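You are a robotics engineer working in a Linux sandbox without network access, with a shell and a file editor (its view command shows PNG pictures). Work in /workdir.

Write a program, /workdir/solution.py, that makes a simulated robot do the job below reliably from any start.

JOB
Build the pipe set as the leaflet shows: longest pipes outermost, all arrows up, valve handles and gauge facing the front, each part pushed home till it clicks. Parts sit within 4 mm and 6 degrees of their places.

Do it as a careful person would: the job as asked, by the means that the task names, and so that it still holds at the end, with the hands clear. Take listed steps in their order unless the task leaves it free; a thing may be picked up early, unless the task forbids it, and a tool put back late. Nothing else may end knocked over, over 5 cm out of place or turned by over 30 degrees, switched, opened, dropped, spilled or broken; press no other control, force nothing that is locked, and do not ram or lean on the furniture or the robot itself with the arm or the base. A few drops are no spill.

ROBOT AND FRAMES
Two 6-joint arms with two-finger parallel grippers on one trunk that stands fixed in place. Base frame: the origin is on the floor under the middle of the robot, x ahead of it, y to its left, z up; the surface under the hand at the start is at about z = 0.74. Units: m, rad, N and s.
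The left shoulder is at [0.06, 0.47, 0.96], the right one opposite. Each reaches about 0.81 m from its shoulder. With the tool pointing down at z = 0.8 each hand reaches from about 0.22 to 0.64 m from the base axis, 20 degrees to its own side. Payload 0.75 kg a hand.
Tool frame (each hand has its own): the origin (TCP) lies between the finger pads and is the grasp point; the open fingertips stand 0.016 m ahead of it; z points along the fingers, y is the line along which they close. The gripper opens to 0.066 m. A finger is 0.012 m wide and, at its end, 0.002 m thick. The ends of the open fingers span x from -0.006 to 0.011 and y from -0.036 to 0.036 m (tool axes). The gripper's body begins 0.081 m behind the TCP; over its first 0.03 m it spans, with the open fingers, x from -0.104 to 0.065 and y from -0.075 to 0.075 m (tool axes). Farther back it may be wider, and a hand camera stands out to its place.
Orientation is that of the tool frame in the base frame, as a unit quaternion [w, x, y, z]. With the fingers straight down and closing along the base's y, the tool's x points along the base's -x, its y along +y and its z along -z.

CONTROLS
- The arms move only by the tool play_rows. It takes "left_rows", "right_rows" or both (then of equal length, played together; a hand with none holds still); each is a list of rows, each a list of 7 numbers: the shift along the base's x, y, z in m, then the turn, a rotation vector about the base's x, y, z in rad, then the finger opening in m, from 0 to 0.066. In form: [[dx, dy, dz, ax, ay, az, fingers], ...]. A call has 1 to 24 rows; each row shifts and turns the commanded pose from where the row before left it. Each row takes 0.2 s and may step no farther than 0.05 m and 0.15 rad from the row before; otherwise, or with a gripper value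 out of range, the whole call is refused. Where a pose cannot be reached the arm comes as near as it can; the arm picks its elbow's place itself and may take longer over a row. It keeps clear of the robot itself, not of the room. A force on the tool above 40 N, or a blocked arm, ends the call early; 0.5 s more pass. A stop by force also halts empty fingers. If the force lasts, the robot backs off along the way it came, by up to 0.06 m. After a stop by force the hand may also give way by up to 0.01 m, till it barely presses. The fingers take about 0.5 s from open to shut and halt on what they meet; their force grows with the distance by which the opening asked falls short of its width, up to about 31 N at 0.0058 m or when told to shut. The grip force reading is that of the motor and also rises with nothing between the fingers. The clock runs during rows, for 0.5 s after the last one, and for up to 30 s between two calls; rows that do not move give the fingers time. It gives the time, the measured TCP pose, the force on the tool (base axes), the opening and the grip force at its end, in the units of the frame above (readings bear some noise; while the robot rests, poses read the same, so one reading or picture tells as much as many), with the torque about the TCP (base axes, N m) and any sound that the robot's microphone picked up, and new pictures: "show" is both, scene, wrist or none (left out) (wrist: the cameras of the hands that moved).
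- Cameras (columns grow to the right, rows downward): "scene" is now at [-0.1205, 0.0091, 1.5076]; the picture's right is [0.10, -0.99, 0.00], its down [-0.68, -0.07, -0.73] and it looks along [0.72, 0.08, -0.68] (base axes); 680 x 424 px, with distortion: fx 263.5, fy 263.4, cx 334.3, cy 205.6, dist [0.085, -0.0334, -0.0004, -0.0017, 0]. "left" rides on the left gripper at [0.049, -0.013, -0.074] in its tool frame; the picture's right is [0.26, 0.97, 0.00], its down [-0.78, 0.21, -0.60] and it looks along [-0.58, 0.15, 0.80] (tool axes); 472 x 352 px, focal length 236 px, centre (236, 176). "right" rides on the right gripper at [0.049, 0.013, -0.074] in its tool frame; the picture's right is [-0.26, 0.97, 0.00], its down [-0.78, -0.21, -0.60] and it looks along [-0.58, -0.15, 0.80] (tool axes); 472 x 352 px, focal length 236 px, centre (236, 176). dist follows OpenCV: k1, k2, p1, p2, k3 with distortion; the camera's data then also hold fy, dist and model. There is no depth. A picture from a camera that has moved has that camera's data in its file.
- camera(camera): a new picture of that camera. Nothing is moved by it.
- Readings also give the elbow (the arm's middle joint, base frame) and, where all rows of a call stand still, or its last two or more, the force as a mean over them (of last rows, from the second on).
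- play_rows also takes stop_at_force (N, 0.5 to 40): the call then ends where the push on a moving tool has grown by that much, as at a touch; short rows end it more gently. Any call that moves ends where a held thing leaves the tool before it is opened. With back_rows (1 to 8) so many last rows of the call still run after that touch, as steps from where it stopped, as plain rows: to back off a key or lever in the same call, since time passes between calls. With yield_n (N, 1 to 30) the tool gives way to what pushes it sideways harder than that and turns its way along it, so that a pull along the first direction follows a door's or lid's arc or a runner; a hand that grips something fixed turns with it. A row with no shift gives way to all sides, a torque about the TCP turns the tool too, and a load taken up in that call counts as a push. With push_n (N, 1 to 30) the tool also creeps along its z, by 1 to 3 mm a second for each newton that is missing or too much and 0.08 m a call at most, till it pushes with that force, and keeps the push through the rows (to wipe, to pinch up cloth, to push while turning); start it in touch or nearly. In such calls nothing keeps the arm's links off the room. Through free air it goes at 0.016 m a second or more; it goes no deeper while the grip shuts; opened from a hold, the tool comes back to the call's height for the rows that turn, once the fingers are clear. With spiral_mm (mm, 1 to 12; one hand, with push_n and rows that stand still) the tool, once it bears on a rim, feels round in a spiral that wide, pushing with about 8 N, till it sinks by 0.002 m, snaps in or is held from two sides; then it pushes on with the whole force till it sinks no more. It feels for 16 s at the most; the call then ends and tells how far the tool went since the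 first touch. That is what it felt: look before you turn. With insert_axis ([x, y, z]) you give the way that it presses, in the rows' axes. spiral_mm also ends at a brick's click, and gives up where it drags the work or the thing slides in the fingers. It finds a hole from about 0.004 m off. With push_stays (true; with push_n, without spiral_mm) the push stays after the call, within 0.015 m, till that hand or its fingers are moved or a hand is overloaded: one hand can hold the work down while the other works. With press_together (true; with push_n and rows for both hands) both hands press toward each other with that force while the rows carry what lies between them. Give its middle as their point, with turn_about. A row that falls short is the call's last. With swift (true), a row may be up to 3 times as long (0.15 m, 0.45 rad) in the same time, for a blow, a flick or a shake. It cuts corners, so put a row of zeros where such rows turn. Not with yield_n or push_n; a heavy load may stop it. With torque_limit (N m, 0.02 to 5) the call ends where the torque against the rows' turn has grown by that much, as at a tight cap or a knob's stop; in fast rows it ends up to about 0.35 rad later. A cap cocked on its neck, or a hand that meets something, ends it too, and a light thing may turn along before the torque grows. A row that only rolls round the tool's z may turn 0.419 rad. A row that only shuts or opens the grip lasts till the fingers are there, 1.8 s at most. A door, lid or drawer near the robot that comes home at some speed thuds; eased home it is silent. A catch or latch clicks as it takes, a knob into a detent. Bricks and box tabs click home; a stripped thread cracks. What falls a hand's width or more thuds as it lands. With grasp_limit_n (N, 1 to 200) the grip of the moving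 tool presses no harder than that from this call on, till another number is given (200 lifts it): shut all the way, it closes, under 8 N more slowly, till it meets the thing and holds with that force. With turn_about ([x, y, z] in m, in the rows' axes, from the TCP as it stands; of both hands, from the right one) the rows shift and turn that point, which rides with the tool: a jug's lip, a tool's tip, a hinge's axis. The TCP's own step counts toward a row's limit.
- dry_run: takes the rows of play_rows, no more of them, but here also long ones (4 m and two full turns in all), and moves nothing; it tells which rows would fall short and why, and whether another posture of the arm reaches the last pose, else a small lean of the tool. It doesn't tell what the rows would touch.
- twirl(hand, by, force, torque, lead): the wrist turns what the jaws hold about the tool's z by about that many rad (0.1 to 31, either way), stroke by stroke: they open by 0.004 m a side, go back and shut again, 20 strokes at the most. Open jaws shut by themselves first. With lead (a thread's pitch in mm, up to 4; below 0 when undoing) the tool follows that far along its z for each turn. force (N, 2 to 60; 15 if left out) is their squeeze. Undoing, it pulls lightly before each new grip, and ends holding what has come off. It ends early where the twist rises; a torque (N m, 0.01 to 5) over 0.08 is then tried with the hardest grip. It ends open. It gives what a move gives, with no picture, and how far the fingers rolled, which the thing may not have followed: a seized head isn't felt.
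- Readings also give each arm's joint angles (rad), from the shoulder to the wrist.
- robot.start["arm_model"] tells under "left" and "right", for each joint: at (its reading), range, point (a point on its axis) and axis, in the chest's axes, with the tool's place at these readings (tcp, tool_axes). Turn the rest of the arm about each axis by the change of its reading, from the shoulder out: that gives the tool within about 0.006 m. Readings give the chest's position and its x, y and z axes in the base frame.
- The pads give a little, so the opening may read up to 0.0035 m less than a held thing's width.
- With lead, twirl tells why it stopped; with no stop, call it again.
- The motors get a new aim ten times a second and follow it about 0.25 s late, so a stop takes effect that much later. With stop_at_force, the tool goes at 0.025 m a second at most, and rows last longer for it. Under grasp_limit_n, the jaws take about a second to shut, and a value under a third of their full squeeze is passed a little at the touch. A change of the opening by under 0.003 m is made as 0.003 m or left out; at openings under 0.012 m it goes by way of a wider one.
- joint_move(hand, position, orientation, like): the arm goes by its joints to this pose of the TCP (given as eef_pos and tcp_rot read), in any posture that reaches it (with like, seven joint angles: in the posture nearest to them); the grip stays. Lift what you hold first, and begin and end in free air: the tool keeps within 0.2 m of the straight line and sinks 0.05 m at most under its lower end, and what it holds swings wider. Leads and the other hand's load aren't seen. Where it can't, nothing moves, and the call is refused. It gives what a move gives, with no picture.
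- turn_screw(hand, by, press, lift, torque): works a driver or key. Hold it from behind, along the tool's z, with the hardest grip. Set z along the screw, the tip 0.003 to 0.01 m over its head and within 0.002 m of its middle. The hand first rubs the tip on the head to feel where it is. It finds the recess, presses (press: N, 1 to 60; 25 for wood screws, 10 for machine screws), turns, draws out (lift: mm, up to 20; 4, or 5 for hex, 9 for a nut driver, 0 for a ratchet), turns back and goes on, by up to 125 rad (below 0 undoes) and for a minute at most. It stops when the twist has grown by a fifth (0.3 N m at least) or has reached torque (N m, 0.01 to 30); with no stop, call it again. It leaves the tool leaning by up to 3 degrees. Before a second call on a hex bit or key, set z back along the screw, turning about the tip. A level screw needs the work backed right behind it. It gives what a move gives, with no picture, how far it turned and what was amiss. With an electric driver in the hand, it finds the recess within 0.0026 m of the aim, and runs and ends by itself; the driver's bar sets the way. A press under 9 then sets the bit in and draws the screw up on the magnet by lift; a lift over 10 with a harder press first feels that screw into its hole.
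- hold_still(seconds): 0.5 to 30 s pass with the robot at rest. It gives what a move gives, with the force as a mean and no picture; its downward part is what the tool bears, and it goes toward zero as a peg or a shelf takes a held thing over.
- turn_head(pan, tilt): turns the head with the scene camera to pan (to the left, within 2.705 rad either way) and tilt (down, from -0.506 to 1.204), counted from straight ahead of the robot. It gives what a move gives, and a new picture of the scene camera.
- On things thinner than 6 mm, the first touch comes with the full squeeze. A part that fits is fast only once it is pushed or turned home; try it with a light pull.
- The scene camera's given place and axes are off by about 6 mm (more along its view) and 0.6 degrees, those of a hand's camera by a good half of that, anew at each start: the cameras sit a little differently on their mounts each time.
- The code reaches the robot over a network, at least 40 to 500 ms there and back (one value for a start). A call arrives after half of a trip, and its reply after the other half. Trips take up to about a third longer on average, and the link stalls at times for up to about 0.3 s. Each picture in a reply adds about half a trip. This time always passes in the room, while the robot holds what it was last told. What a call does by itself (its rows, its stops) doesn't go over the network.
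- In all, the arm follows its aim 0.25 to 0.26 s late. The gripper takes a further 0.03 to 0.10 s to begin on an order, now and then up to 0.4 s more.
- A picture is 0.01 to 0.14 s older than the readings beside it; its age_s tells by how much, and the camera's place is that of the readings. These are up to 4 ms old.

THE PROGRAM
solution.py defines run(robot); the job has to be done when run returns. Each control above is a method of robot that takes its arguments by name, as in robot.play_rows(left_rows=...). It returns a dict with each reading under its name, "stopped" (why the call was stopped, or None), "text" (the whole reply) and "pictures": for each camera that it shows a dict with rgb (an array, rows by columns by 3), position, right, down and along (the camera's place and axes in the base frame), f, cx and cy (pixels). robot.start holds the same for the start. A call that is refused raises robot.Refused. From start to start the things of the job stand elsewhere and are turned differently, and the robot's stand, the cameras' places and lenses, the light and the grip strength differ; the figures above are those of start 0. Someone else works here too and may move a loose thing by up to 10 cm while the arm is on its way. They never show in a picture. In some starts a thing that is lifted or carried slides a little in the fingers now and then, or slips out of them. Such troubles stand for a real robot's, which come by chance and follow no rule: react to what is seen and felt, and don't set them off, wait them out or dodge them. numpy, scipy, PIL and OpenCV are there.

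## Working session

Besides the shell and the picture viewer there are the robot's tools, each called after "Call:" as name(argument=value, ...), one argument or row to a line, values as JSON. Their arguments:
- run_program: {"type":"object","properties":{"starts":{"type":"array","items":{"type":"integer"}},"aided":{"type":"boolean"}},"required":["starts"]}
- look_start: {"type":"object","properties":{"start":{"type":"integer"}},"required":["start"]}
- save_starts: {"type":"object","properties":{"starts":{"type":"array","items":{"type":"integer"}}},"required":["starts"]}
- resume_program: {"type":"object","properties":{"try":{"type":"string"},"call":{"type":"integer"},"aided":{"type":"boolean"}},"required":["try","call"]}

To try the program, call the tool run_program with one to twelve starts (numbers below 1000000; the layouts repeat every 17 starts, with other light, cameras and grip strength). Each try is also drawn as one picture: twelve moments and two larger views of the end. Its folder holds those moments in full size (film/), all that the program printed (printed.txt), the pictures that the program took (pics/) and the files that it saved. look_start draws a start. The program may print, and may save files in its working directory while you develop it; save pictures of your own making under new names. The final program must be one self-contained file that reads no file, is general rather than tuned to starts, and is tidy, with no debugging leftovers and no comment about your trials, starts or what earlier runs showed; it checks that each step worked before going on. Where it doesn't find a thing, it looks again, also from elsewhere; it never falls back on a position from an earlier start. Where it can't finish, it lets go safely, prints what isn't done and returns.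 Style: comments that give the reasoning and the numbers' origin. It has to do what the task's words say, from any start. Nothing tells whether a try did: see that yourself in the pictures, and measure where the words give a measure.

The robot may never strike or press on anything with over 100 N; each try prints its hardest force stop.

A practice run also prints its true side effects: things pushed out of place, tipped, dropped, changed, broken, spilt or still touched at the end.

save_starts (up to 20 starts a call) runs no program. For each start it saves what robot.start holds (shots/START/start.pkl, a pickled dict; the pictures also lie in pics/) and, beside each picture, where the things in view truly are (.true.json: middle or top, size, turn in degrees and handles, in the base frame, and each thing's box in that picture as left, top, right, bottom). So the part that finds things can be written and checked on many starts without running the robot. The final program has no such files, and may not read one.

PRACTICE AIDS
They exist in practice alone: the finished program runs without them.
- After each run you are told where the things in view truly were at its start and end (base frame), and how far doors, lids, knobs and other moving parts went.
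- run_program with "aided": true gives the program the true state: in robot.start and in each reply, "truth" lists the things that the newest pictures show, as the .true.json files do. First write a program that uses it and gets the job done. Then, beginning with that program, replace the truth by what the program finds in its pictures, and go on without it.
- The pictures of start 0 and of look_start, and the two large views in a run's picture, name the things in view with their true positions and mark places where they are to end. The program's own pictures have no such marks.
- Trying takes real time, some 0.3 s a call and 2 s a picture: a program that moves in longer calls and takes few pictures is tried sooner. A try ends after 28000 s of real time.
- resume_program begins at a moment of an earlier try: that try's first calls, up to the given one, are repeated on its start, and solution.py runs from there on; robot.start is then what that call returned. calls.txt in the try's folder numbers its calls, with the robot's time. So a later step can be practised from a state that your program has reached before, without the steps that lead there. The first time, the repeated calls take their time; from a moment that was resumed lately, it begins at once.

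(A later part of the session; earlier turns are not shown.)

View /workdir/v/leaflet.png

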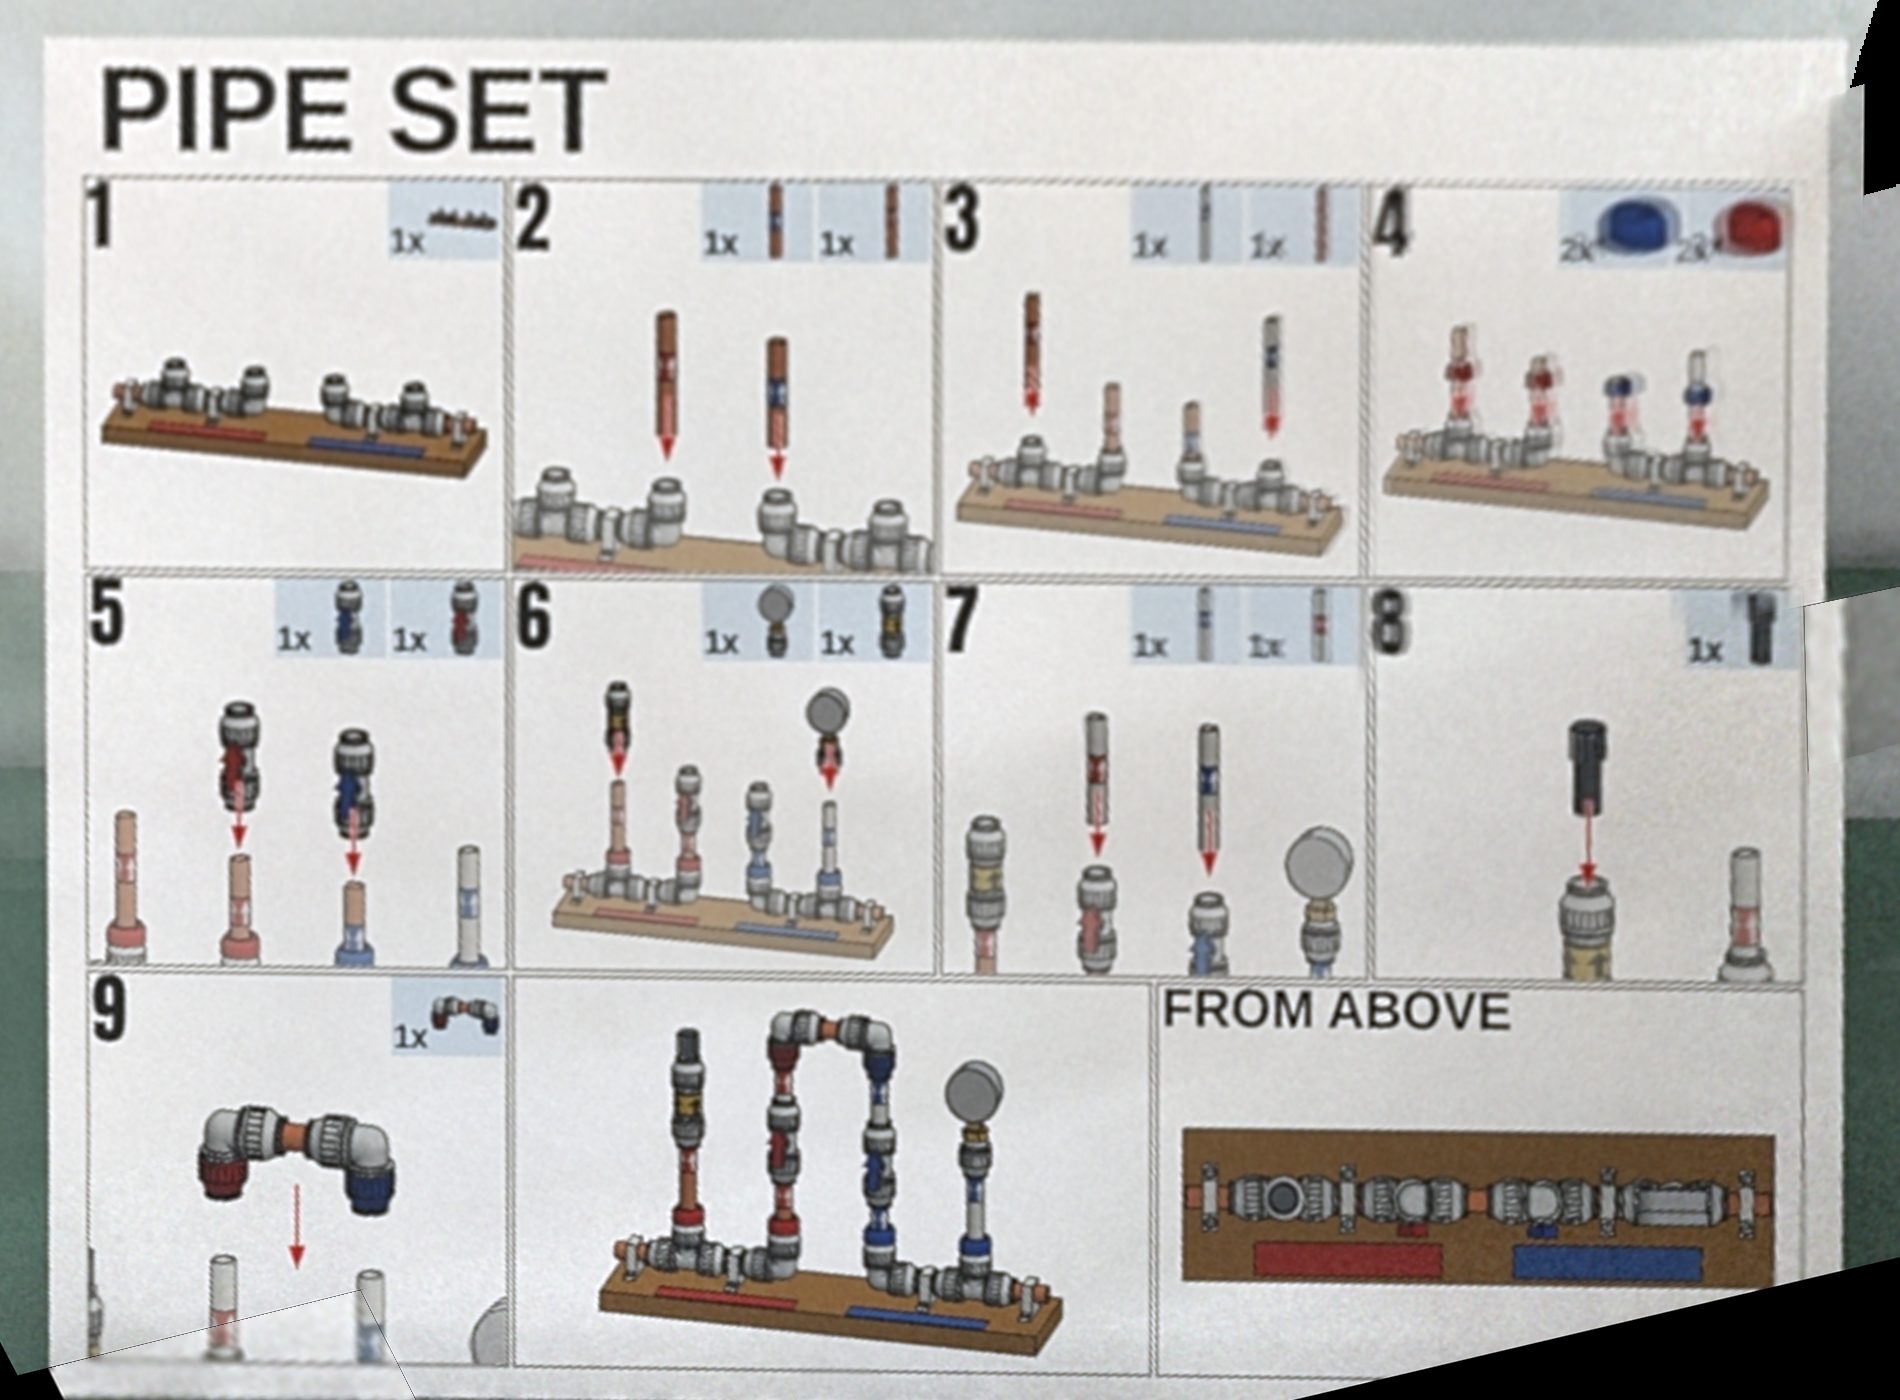

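```bash
cd /workdir; cat > dev/lib.py <<'E'
import numpy as np, pickle, os, time
from scipy.spatial.transform import Rotation as Rot
def q2R(q): return Rot.from_quat([q[1],q[2],q[3],q[0]]).as_matrix()
def rv(v): return Rot.from_rotvec(v).as_matrix()
def lg(R): return Rot.from_matrix(R).as_rotvec()
def Rx(d): return rv([np.radians(d),0,0])
def Ry(d): return rv([0,np.radians(d),0])
def Rz(d): return rv([0,0,np.radians(d)])
DOWN=np.array([[-1,0,0],[0,1,0],[0,0,-1.]])
SH={'left':np.array([.06,.47,.96]),'right':np.array([.06,-.47,.96])}
CAMP={'left':np.array([0.049,-0.013,-0.074]),'right':np.array([0.049,0.013,-0.074])}
def tool(az,pitch): return Rz(az)@Ry(-pitch)@DOWN
def azim(h,p): return np.degrees(np.arctan2(p[1]-SH[h][1],p[0]-SH[h][0]))
class Bot:
    def __init__(s,robot):
        s.robot=robot; s.r=robot.start; s.log=[('start',{},robot.start)]
        s.cmd={h:[s.pos(h),s.rot(h)] for h in SH}; s.w={h:0.066 for h in SH}
    def pos(s,h): return np.array(s.r[h+'_eef_pos'])
    def rot(s,h): return q2R(s.r[h+'_tcp_rot'])
    def call(s,name,**k):
        r=getattr(s.robot,name)(**k); s.log.append((name,k,r))
        if 'left_eef_pos' in r: s.r=r
        return r
    def rel(s,h,d,a=(0,0,0),w=None,v=0.03,still=1,**k):
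        if w is not None: s.w[h]=w
        d=np.array(d,float);a=np.array(a,float)
        n=int(max(np.linalg.norm(d)/v,np.linalg.norm(a)/0.12))+1
        rows=[list(d/n)+list(a/n)+[s.w[h]]]*n+[[0]*6+[s.w[h]]]*still
        while len(rows)>24:
            s.call('play_rows',**{h+'_rows':rows[:20]}); rows=rows[20:]
        r=s.call('play_rows',**{h+'_rows':rows},**k)
        s.cmd[h]=[s.cmd[h][0]+d,rv(a)@s.cmd[h][1]]
        return r
    def go(s,h,p,R,**k):
        return s.rel(h,np.array(p)-s.pos(h),lg(R@s.rot(h).T),**k)
    def save(s,n='log.pkl'): pickle.dump(s.log,open(n,'wb'))
E
cat > solution.py <<'E'
import sys; sys.path.insert(0,'/workdir/dev')
from lib import *
def run(robot):
    b=Bot(robot); t0=time.time()
    def look(h,tgt,dist,pitch,daz=0,px=(0,-0.25),show='wrist'):
        tgt=np.array(tgt); R=tool(azim(h,tgt)+daz,pitch)
        sg=1 if h=='left' else -1
        al=np.array([-.58,.15*sg,.8]); dn=np.array([-.78,.21*sg,-.6]); rt=np.array([.26*sg,.97,0])
        d=al+px[1]*dn+px[0]*rt; d/=np.linalg.norm(d)
        p=tgt-R@(d*dist+CAMP[h])
        r=b.go(h,p,R,show=show)
        print(len(b.log)-1,h,np.round(p,3),r[h+'_eef_pos'],r['stopped'],round(time.time()-t0,1))
    L='left';Rr='right'
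    b.go(Rr,[.3,-.35,1.0],tool(20,0))
    for tgt in ([.5,.41,.8],):
        for dist,pitch,daz in ((.28,-10,0),(.22,10,0),(.2,30,-20),(.19,50,0),(.19,50,25),(.2,30,30)):
            look(L,tgt,dist,pitch,daz)
    look(L,[.4,.3,.8],.28,0)
    look(L,[.368,.263,.747],.15,0)
    look(L,[.368,.263,.747],.15,40)
    look(L,[.4,.2,.8],.25,0)
    look(L,[.379,.029,.749],.15,10)
    look(L,[.379,.029,.749],.15,40,-15)
    look(L,[.45,.1,.8],.25,20)
    for tgt in ([.515,.12,.79],[.51,.03,.79]):
        for dist,pitch,daz in ((.28,0,0),(.18,10,10),(.16,40,35),(.16,55,35)):
            look(L,tgt,dist,pitch,daz)
    look(L,[.4,.3,.8],.3,20)
    for dist,pitch,daz in ((.28,-10,0),(.2,0,0),(.18,30,-20),(.17,50,0),(.17,50,25),(.18,30,30)):
        look(Rr,[.53,-.37,.79],dist,pitch,daz)
    look(Rr,[.62,-.43,.82],.17,20,0)
    look(Rr,[.45,-.25,.8],.25,0,0)
    for dist,pitch,daz in ((.22,-15,0),(.17,-15,0),(.16,10,0),(.16,30,30),(.16,30,-40)):
        look(Rr,[.345,-.15,.755],dist,pitch,daz)
    look(Rr,[.45,-.15,.8],.25,0,0)
    for dist,pitch,daz in ((.28,0,0),(.18,10,-10),(.16,40,-35),(.16,55,-35)):
        look(Rr,[.5,-.06,.79],dist,pitch,daz)
    b.save()
E
```

```text
(no output)
```

Call:
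run_program(
  starts=[0],
  aided=true,
)

```text
start 0: the program ran to its end; ended at 86 s after 41 calls; force stops 0; side effects: none; picture: runs/004_start0/film.png
truly, at the start (base frame, m): riser board middle [0.509, 0.032, 0.777], turned -94.0 degrees; red taped copper pipe middle [0.473, 0.438, 0.792], turned -109.0 degrees; blue taped copper pipe middle [0.441, 0.343, 0.786], turned -109.0 degrees; long copper pipe middle [0.55, 0.465, 0.804], turned -109.0 degrees; long plastic pipe middle [0.534, 0.417, 0.804], turned -109.0 degrees; red collet cover middle [0.368, 0.263, 0.747], turned 143.0 degrees; red collet cover middle [0.368, -0.039, 0.747], turned -54.0 degrees; blue collet cover middle [0.348, 0.456, 0.747], turned 124.0 degrees; blue collet cover middle [0.316, -0.276, 0.747], turned 38.0 degrees; red service valve middle [0.51, -0.298, 0.79], turned -82.0 degrees; blue service valve middle [0.53, -0.432, 0.79], turned -82.0 degrees; check valve middle [0.523, -0.385, 0.767], turned 76.0 degrees; push-on gauge middle [0.619, -0.429, 0.803], turned -82.0 degrees; red taped plastic pipe middle [0.518, 0.37, 0.786], turned -109.0 degrees; blue taped plastic pipe middle [0.489, 0.485, 0.792], turned -109.0 degrees; grey blanking plug middle [0.379, 0.029, 0.749], turned 173.0 degrees
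truly, at the end (base frame, m): riser board middle [0.509, 0.032, 0.777], turned -94.0 degrees; red taped copper pipe middle [0.473, 0.438, 0.792], turned -109.0 degrees; blue taped copper pipe middle [0.441, 0.343, 0.786], turned -109.0 degrees; long copper pipe middle [0.55, 0.465, 0.804], turned -109.0 degrees; long plastic pipe middle [0.534, 0.417, 0.804], turned -109.0 degrees; red collet cover middle [0.368, 0.263, 0.747], turned 143.0 degrees; red collet cover middle [0.368, -0.039, 0.747], turned -54.0 degrees; blue collet cover middle [0.348, 0.456, 0.747], turned 124.0 degrees; blue collet cover middle [0.316, -0.276, 0.747], turned 38.0 degrees; red service valve middle [0.51, -0.298, 0.79], turned -82.0 degrees; blue service valve middle [0.53, -0.432, 0.79], turned -82.0 degrees; check valve middle [0.523, -0.385, 0.767], turned 76.0 degrees; push-on gauge middle [0.619, -0.429, 0.803], turned -82.0 degrees; red taped plastic pipe middle [0.518, 0.37, 0.786], turned -109.0 degrees; blue taped plastic pipe middle [0.489, 0.485, 0.792], turned -109.0 degrees; grey blanking plug middle [0.379, 0.029, 0.749], turned 173.0 degrees
4451, 0.4091, 0.9181] None 6.2
4 left [0.429 0.441 0.883] [0.4285, 0.4404, 0.8855] None 8.1
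5 left [0.408 0.417 0.848] [0.4126, 0.4245, 0.8599] None 10.3
6 left [0.414 0.378 0.848] [0.4121, 0.423, 0.8577] None 11.9
7 left [0.43  0.375 0.883] [0.4119, 0.4229, 0.8575] None 13.7
8 left [0.344 0.313 0.984] [0.3747, 0.3698, 0.9221] None 15.7
9 left [0.361 0.266 0.811] [0.373, 0.3439, 0.8985] None 17.7
10 left [0.328 0.288 0.792] [0.3645, 0.3247, 0.8725] None 19.2
11 left [0.359 0.219 0.957] [0.3576, 0.2712, 0.912] None 20.9
12 left [0.367 0.043 0.811] [0.3632, 0.1439, 0.8538] None 23.2
13 left [0.361 0.072 0.794] [0.3651, 0.1338, 0.8516] None 24.6
14 left [0.373 0.158 0.932] [0.3652, 0.1429, 0.8876] None 26.0
15 left [0.463 0.143 0.974] [0.3956, 0.1457, 0.9209] None 27.8
16 left [0.483 0.132 0.877] [0.4481, 0.1363, 0.8919] None 29.4
17 left [0.459 0.12  0.839] [0.4584, 0.1164, 0.8448] None 31.5
18 left [0.448 0.121 0.823] [0.4492, 0.1204, 0.8232] None 33.4
19 left [0.461 0.059 0.974] [0.4644, 0.07, 0.9534] None 35.7
20 left [0.48  0.046 0.877] [0.4735, 0.0603, 0.9223] None 37.5
21 left [0.455 0.037 0.839] [0.4474, 0.0312, 0.8405] None 39.7
22 left [0.444 0.039 0.823] [0.4441, 0.0387, 0.8236] None 41.3
23 left [0.278 0.344 0.969] [0.284, 0.3369, 0.9678] None 44.5
24 right [ 0.505 -0.362  0.981] [0.5033, -0.3611, 0.9789] None 47.3
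25 right [ 0.504 -0.37   0.901] [0.5046, -0.3674, 0.8952] None 49.3
26 right [ 0.469 -0.357  0.861] [0.4702, -0.3627, 0.8637] None 51.6
27 right [ 0.458 -0.382  0.832] [0.4592, -0.3775, 0.8415] None 53.9
28 right [ 0.47  -0.411  0.832] [0.4591, -0.3777, 0.8413] None 55.4
29 right [ 0.481 -0.408  0.861] [0.4589, -0.3778, 0.8411] None 56.8
30 right [ 0.578 -0.43   0.893] [0.5636, -0.4278, 0.882] None 58.6
31 right [ 0.406 -0.263  0.957] [0.5178, -0.3732, 0.9022] None 60.4
32 right [ 0.34  -0.144  0.888] [0.4823, -0.3275, 0.9009] None 62.0
33 right [ 0.348 -0.142  0.839] [0.4475, -0.2814, 0.8931] None 63.5
34 right [ 0.328 -0.166  0.826] [0.3363, -0.1731, 0.831] None 65.9
35 right [ 0.334 -0.195  0.813] [0.3314, -0.1935, 0.8117] None 68.0
36 right [ 0.299 -0.155  0.813] [0.3191, -0.1819, 0.8074] None 70.1
37 right [ 0.409 -0.17   0.957] [0.3612, -0.1769, 0.8815] None 72.1
38 right [ 0.45  -0.088  0.974] [0.3867, -0.1528, 0.9086] None 73.7
39 right [ 0.469 -0.075  0.877] [0.3959, -0.1487, 0.9052] None 75.1
40 right [ 0.445 -0.066  0.839] [0.3973, -0.1483, 0.9053] None 76.8
41 right [ 0.434 -0.067  0.823] [0.3997, -0.1465, 0.9059] None 78.3
```

```bash
cd /workdir; python3 - <<'E'
import pickle
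L=pickle.load(open('runs/004_start0/log.pkl','rb'))
base=set(L[2][2].keys())
for i,(n,k,r) in enumerate(L):
    if i in (5,6,7,8,9,12,15,20,27,28,31,32,37,39):
        h='left' if 'left_rows' in k else 'right'
        print(i,r[h+'_joint angles'],r[h+'_ft_force'],[l for l in r['text'].split('\n') if not l.startswith(('left_','right_','chest','head','time'))])
E
```

```text
5 [0.098, 0.024, 0.0, 2.628, 2.981, 0.347, -3.053] [1.0, -0.9, 3.5] ['left hand out of reach, approached as far as the arm can: row 5 (row 5: joint 6 at its end (1 is at the shoulder); short by 0.007 m and 0.07 rad)', "left joints allow a turn about the tool's z of: [0.0, -6.109]"]
6 [0.117, 0.03, 0.0, 2.628, 3.054, 0.349, -3.065] [-0.8, 1.6, 3.2] ['left hand out of reach, approached as far as the arm can: row 1 (row 1: joint 4, 6 at its end (1 is at the shoulder); short by 0.007 m and 0.07 rad)', "left joints allow a turn about the tool's z of: [0.0, -6.109]"]
7 [0.117, 0.03, 0.0, 2.628, 3.054, 0.347, -3.063] [-1.7, 0.4, 0.6] ['left hand out of reach, approached as far as the arm can: row 1 (row 1: joint 4, 6 at its end (1 is at the shoulder); short by 0.01 m and 0.105 rad)', "left joints allow a turn about the tool's z of: [0.0, -6.109]"]
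8 [0.36, -0.175, 0.0, 2.295, 3.007, -0.679, -3.053] [-1.9, -3.2, -6.6] ['left hand out of reach, approached as far as the arm can: row 5 (row 5: joint 4, 6 at its end (1 is at the shoulder); short by 0.013 m and 0.052 rad)', "left joints allow a turn about the tool's z of: [0.0, -6.109]"]
9 [0.433, -0.068, 0.0, 2.253, 3.009, -0.693, -3.046] [-7.0, 1.5, -1.8] ['left hand out of reach, approached as far as the arm can: row 2 (row 2: joint 4, 6 at its end (1 is at the shoulder); short by 0.011 m and 0.035 rad)', "left joints allow a turn about the tool's z of: [0.0, -6.109]"]
12 [0.864, 0.37, 0.0, 1.796, 3.012, -0.813, -2.958] [-6.3, 5.9, 0.2] ['left hand out of reach, approached as far as the arm can: row 6 (row 6: joint 4 at its end (1 is at the shoulder); short by 0.027 m and 0.07 rad)', "left joints allow a turn about the tool's z of: [0.0, -5.934]"]
15 [0.815, 0.312, 0.0, 1.637, 3.014, -1.002, -2.993] [-7.5, 6.2, -1.1] ['left hand out of reach, approached as far as the arm can: row 2 (row 2: joint 4 at its end (1 is at the shoulder); short by 0.01 m and 0.052 rad)', "left joints allow a turn about the tool's z of: [0.0, -5.934]"]
20 [0.824, 0.798, 0.0, 0.798, 3.016, -1.419, -2.971] [1.8, -2.0, 2.5] ['left hand out of reach, approached as far as the arm can: row 2 (row 2: joint 4 at its end (1 is at the shoulder); short by 0.018 m and 0.07 rad)', "left joints allow a turn about the tool's z of: [0.0, -5.934]"]
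27 [0.244, 0.229, 0.0, 2.464, -3.058, 0.433, 3.063] [2.3, 0.3, 4.0] ["right joints allow a turn about the tool's z of: [0.0, 0.0]"]
28 [0.244, 0.229, 0.0, 2.466, -3.054, 0.435, 3.061] [2.6, -0.3, 3.6] ['right hand out of reach, approached as far as the arm can: row 1 (row 1: joint 4, 6 at its end (1 is at the shoulder); short by 0.01 m and 0.122 rad)', "right joints allow a turn about the tool's z of: [0.0, -6.109]"]
31 [0.182, 0.314, 0.0, 1.712, -3.061, -0.871, 3.06] [10.7, 2.9, -1.4] ['right hand out of reach, approached as far as the arm can: row 4 (row 4: joint 4, 6 at its end (1 is at the shoulder); short by 0.026 m and 0.087 rad)', "right joints allow a turn about the tool's z of: [0.0, -6.109]"]
32 [0.295, 0.297, 0.0, 1.728, -3.06, -0.962, 3.058] [10.4, 3.3, -1.4] ['right hand out of reach, approached as far as the arm can: row 3 (row 3: joint 4, 6 at its end (1 is at the shoulder); short by 0.028 m and 0.105 rad)', "right joints allow a turn about the tool's z of: [0.0, -6.109]"]
37 [0.745, 0.211, 0.0, 1.946, -3.061, -0.737, 3.065] [-5.3, -4.4, -1.0] ['right hand out of reach, approached as far as the arm can: row 4 (row 4: joint 4, 6 at its end (1 is at the shoulder); short by 0.029 m and 0.105 rad)', "right joints allow a turn about the tool's z of: [0.0, -6.109]"]
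39 [0.735, 0.332, 0.0, 1.662, -3.061, -0.963, 3.061] [-8.2, -6.6, 0.0] ['right hand out of reach, approached as far as the arm can: row 1 (row 1: joint 4, 6 at its end (1 is at the shoulder); short by 0.02 m and 0.052 rad)', "right joints allow a turn about the tool's z of: [0.0, -6.109]"]
```

```bash
cd /workdir; cat > dev/sheet.py <<'E'
import pickle,sys,cv2,numpy as np
def sheet(ims,out,cols=4,scale=1,labels=None):
    ims=[cv2.resize(np.ascontiguousarray(i),None,fx=scale,fy=scale,interpolation=cv2.INTER_CUBIC) if scale!=1 else np.ascontiguousarray(i).copy() for i in ims]
    h=max(i.shape[0] for i in ims);w=max(i.shape[1] for i in ims)
    rows=(len(ims)+cols-1)//cols
    W=np.zeros((rows*h,cols*w,3),np.uint8)
    for j,i in enumerate(ims):
        if labels: cv2.putText(i,str(labels[j]),(3,14),0,0.5,(255,255,0),1)
        W[j//cols*h:j//cols*h+i.shape[0],j%cols*w:j%cols*w+i.shape[1]]=i
    cv2.imwrite(out,W[...,::-1])
if __name__=='__main__':
    L=pickle.load(open(sys.argv[1]+'/log.pkl','rb'))
    idx=[int(x) for x in sys.argv[2].split(',')]
    cols=int(sys.argv[3]) if len(sys.argv)>3 else 4
    sc=float(sys.argv[4]) if len(sys.argv)>4 else 1
    ims=[];lab=[]
    for i in idx:
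        for c,p in L[i][2].get('pictures',{}).items():
            ims.append(p['rgb'] if c=='scene' else p['rgb'][::-1,::-1]);lab.append(f'{i} {c}')
    sheet(ims,'/workdir/v/a.png',cols,sc,lab)
E
python3 dev/sheet.py runs/004_start0 3,4,5,12,16,17,18,22,25,26,27,30,33,34,35,36 4 1
```

```text
(no output)
```

View /workdir/v/a.png

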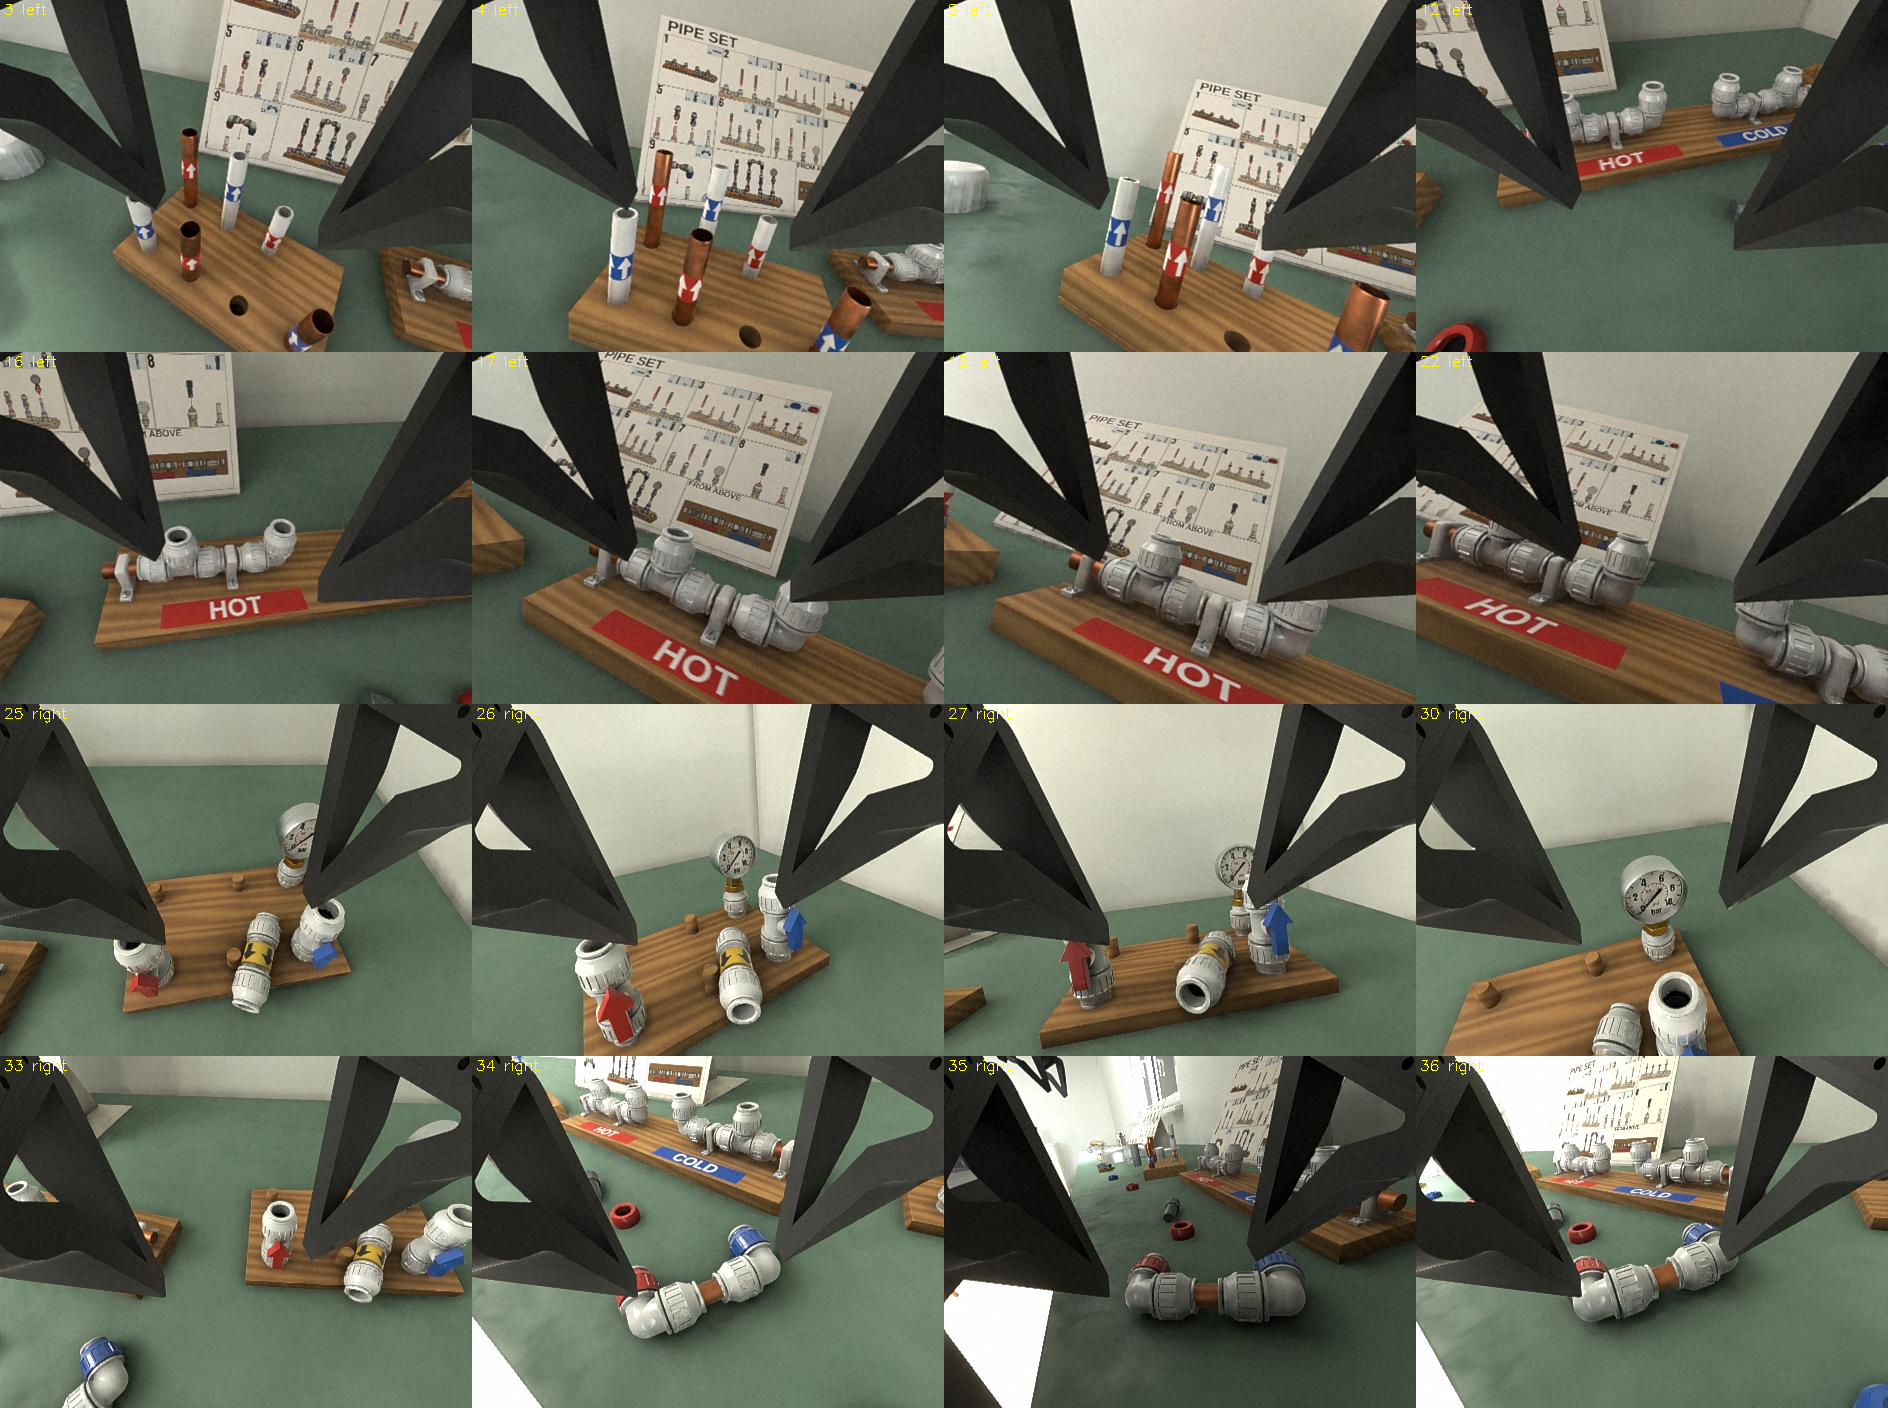

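```bash
cd /workdir; cat >> dev/lib.py <<'E'

SG={'left':-1,'right':1}
def ax(i,a):
    v=np.zeros(3);v[i]=a;return rv(v)
FLIP=np.array([[0,0,1.],[0,1,0],[-1,0,0]])
def frames(h,q):
    s=SG[h]
    R1=ax(2,s*q[0]);R2=R1@ax(1,q[1]);p2=SH[h]
    p3=p2+R2@[.06,0,.3];R3=R2@ax(1,q[2]-np.pi/2)
    R4=R3@ax(0,s*q[3]);p5=p3+R3@[.3,0,0]
    R5=R4@ax(1,q[4]);R6=R5@ax(0,s*q[5])
    axes=[s*R1[:,2],R2[:,1],R3[:,1],s*R4[:,0],R5[:,1],s*R6[:,0]]
    return [p2,p2,p3,p5,p5,p5],axes,p5+R6[:,0]*0.1997,R6@FLIP
def fk(h,q): return frames(h,q)[2:]
def jac(h,q):
    P,A,p,R=frames(h,q)
    return np.array([np.r_[np.cross(a,p-o),a] for a,o in zip(A,P)]).T
def joints(r,h): return np.delete(np.array(r[h+'_joint angles']),2)
E
python3 - <<'E'
import sys; sys.path.insert(0,'/workdir/dev')
from lib import *
np.set_printoptions(precision=4,suppress=True,linewidth=200)
L=pickle.load(open('/workdir/runs/004_start0/log.pkl','rb'))
for i in (0,3,5,17,25,35):
  for h in SH:
    r=L[i][2];p,R=fk(h,joints(r,h))
    Rr=q2R(r[h+'_tcp_rot'])
    print(h,Rr.T@(p-r[h+'_eef_pos']),lg(Rr.T@R))
E
```

```text
left [-0.0002 -0.0003  0.0003] [0.0006 0.0021 0.    ]
right [-0.0004  0.0003 -0.0001] [-0.0004  0.0009  0.0011]
left [-0.0008 -0.0004 -0.0001] [ 0.0015 -0.0011 -0.0002]
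right [-0.0001 -0.0001 -0.0001] [0.001  0.0014 0.0016]
left [ 0.     -0.      0.0005] [0.0005 0.0028 0.0003]
right [-0.0003 -0.     -0.0001] [ 0.0009  0.0004 -0.0023]
left [-0.0003  0.      0.0003] [-0.0004  0.0005 -0.    ]
right [-0.0004 -0.0003 -0.    ] [ 0.0009  0.0004 -0.0003]
left [-0.      0.0001  0.    ] [-0.0011  0.0016 -0.0004]
right [-0.0001  0.0005  0.0002] [-0.0001  0.0015 -0.0018]
left [-0.0002  0.0003 -0.0001] [-0.0005  0.0005  0.0005]
right [0.0003 0.0001 0.0005] [-0.001   0.0012 -0.0003]
```

```bash
cd /workdir; cat >> dev/lib.py <<'E'
LO=np.array([-3.05,-1.815,0.035,-3.05,-1.83,-3.05]);HI=np.array([3.05,1.22,3.10,3.05,2.199,3.05])
def ik(h,p,R,flip=False):
    s=SG[h]; R6=R@FLIP.T
    w=np.array(p)-R6[:,0]*0.1997-SH[h]
    az=np.arctan2(w[1],w[0]); r=np.hypot(w[0],w[1]); d=np.hypot(r,w[2]); a=np.hypot(.06,.3); b=.3
    if d>a+b-1e-4: return None
    A=np.arccos((a*a+d*d-b*b)/(2*a*d)); B=np.arccos((a*a+b*b-d*d)/(2*a*b))
    up=np.arctan2(r,w[2])-A
    q1=up-np.arctan2(.06,.3); q2=up+np.pi-B-q1
    M=(ax(2,az)@ax(1,q1+q2-np.pi/2)).T@R6
    q4=np.arccos(np.clip(M[0,0],-1,1)); q3=np.arctan2(M[1,0],-M[2,0]); q5=np.arctan2(M[0,1],M[0,2])
    if flip: q4=-q4;q3=(q3+2*np.pi)%(2*np.pi)-np.pi;q5=(q5+2*np.pi)%(2*np.pi)-np.pi
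    return np.array([s*az,q1,q2,s*q3,q4,s*q5])
E
cat > solution.py <<'E'
import sys; sys.path.insert(0,'/workdir/dev')
from lib import *
def run(robot):
    b=Bot(robot); t0=time.time(); rng=np.random.default_rng(0); out=[]
    def to(h,p,R,**k):
        r=b.rel(h,p-b.cmd[h][0],lg(R@b.cmd[h][1].T),**k)
        out.append((h,b.cmd[h][0].copy(),b.cmd[h][1].copy(),r))
    for h,s in (('left',1),('right',-1)):
        for p,pitch in (([.42,.25*s,.95],0),([.5,.1*s,.93],35)):
            p=np.array(p);R=tool(azim(h,p),pitch)
            to(h,p,R,still=2)
            for k in range(2): to(h,p,R,still=5)
            if h=='left':
              for axis in range(3):
                e=np.eye(3)[axis]
                for x in (2,4,6,9,12,16,12,9,6,4,2,0,-3,-6,-10,0): to(h,p+e*x/1000,R,still=2)
            for k in range(12):
                to(h,p+rng.normal(0,.015,3),rv(rng.normal(0,.06,3))@R,still=2)
        to(h,np.array([.3,.3*s,1.]),tool(-30*s,0))
    print(time.time()-t0,len(out))
    pickle.dump(out,open('out.pkl','wb'))
E
python3 - <<'E'
import sys; sys.path.insert(0,'/workdir/dev')
from lib import *
for h in SH:
    q=np.array([.5,.2,1.4,.3,.9,-.4]); print(ik(h,*fk(h,q)))
E
```

```text
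[ 0.5  0.2  1.4  0.3  0.9 -0.4]
[ 0.5  0.2  1.4  0.3  0.9 -0.4]
```

Call:
run_program(
  starts=[0,2],
)

```text
start 0: the program ran to its end; ended at 271 s after 158 calls; force stops 0; side effects: none; picture: runs/005_start0/film.png
truly, at the start (base frame, m): riser board middle [0.509, 0.032, 0.777], turned -94.0 degrees; red taped copper pipe middle [0.473, 0.438, 0.792], turned -109.0 degrees; blue taped copper pipe middle [0.441, 0.343, 0.786], turned -109.0 degrees; long copper pipe middle [0.55, 0.465, 0.804], turned -109.0 degrees; long plastic pipe middle [0.534, 0.417, 0.804], turned -109.0 degrees; red collet cover middle [0.368, 0.263, 0.747], turned 143.0 degrees; red collet cover middle [0.368, -0.039, 0.747], turned -54.0 degrees; blue collet cover middle [0.348, 0.456, 0.747], turned 124.0 degrees; blue collet cover middle [0.316, -0.276, 0.747], turned 38.0 degrees; red service valve middle [0.51, -0.298, 0.79], turned -82.0 degrees; blue service valve middle [0.53, -0.432, 0.79], turned -82.0 degrees; check valve middle [0.523, -0.385, 0.767], turned 76.0 degrees; push-on gauge middle [0.619, -0.429, 0.803], turned -82.0 degrees; red taped plastic pipe middle [0.518, 0.37, 0.786], turned -109.0 degrees; blue taped plastic pipe middle [0.489, 0.485, 0.792], turned -109.0 degrees; grey blanking plug middle [0.379, 0.029, 0.749], turned 173.0 degrees
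truly, at the end (base frame, m): riser board middle [0.509, 0.032, 0.777], turned -94.0 degrees; red taped copper pipe middle [0.473, 0.438, 0.792], turned -109.0 degrees; blue taped copper pipe middle [0.441, 0.343, 0.786], turned -109.0 degrees; red collet cover middle [0.368, 0.263, 0.747], turned 143.0 degrees; red collet cover middle [0.368, -0.039, 0.747], turned -54.0 degrees; blue collet cover middle [0.348, 0.456, 0.747], turned 124.0 degrees; blue collet cover middle [0.316, -0.276, 0.747], turned 38.0 degrees; red service valve middle [0.51, -0.298, 0.79], turned -82.0 degrees; blue service valve middle [0.53, -0.432, 0.79], turned -82.0 degrees; check valve middle [0.523, -0.385, 0.767], turned 76.0 degrees; push-on gauge middle [0.619, -0.429, 0.803], turned -82.0 degrees; blue taped plastic pipe middle [0.489, 0.485, 0.792], turned -109.0 degrees; grey blanking plug middle [0.379, 0.029, 0.749], turned 173.0 degrees; test link middle [0.343, -0.154, 0.755], turned -32.0 degrees; pipe stand middle [0.496, 0.404, 0.753], turned -109.0 degrees; peg board middle [0.567, -0.361, 0.756], turned -82.0 degrees
215.12060928344727 158

start 2: the program ran to its end; ended at 252 s after 158 calls; force stops 0; side effects: none; picture: runs/005_start2/film.png
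truly, at the start (base frame, m): riser board middle [0.452, 0.029, 0.777], turned -95.0 degrees; red taped copper pipe middle [0.34, 0.393, 0.792], turned -98.0 degrees; blue taped copper pipe middle [0.326, 0.294, 0.786], turned -98.0 degrees; long copper pipe middle [0.411, 0.434, 0.804], turned -98.0 degrees; long plastic pipe middle [0.404, 0.384, 0.804], turned -98.0 degrees; red collet cover middle [0.563, 0.054, 0.747], turned -47.0 degrees; red collet cover middle [0.276, -0.121, 0.747], turned 24.0 degrees; blue collet cover middle [0.342, -0.156, 0.747], turned 17.0 degrees; blue collet cover middle [0.307, -0.277, 0.747], turned 141.0 degrees; red service valve middle [0.397, -0.261, 0.79], turned -93.0 degrees; blue service valve middle [0.391, -0.397, 0.79], turned -93.0 degrees; check valve middle [0.398, -0.33, 0.793], turned -93.0 degrees; push-on gauge middle [0.479, -0.411, 0.803], turned -93.0 degrees; red taped plastic pipe middle [0.397, 0.335, 0.786], turned -98.0 degrees; blue taped plastic pipe middle [0.348, 0.443, 0.792], turned -98.0 degrees; grey blanking plug middle [0.56, 0.288, 0.749], turned -60.0 degrees
truly, at the end (base frame, m): riser board middle [0.452, 0.029, 0.777], turned -95.0 degrees; red taped copper pipe middle [0.34, 0.393, 0.792], turned -98.0 degrees; blue taped copper pipe middle [0.326, 0.294, 0.786], turned -98.0 degrees; long copper pipe middle [0.411, 0.434, 0.804], turned -98.0 degrees; long plastic pipe middle [0.404, 0.384, 0.804], turned -98.0 degrees; red collet cover middle [0.563, 0.054, 0.747], turned -47.0 degrees; red collet cover middle [0.276, -0.121, 0.747], turned 24.0 degrees; blue collet cover middle [0.342, -0.156, 0.747], turned 17.0 degrees; blue collet cover middle [0.307, -0.277, 0.747],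 turned 141.0 degrees; red service valve middle [0.397, -0.261, 0.79], turned -93.0 degrees; blue service valve middle [0.391, -0.397, 0.79], turned -93.0 degrees; check valve middle [0.398, -0.33, 0.793], turned -93.0 degrees; push-on gauge middle [0.479, -0.411, 0.803], turned -93.0 degrees; red taped plastic pipe middle [0.397, 0.335, 0.786], turned -98.0 degrees; blue taped plastic pipe middle [0.348, 0.443, 0.792], turned -98.0 degrees; grey blanking plug middle [0.56, 0.288, 0.749], turned -60.0 degrees
207.21111178398132 158
```

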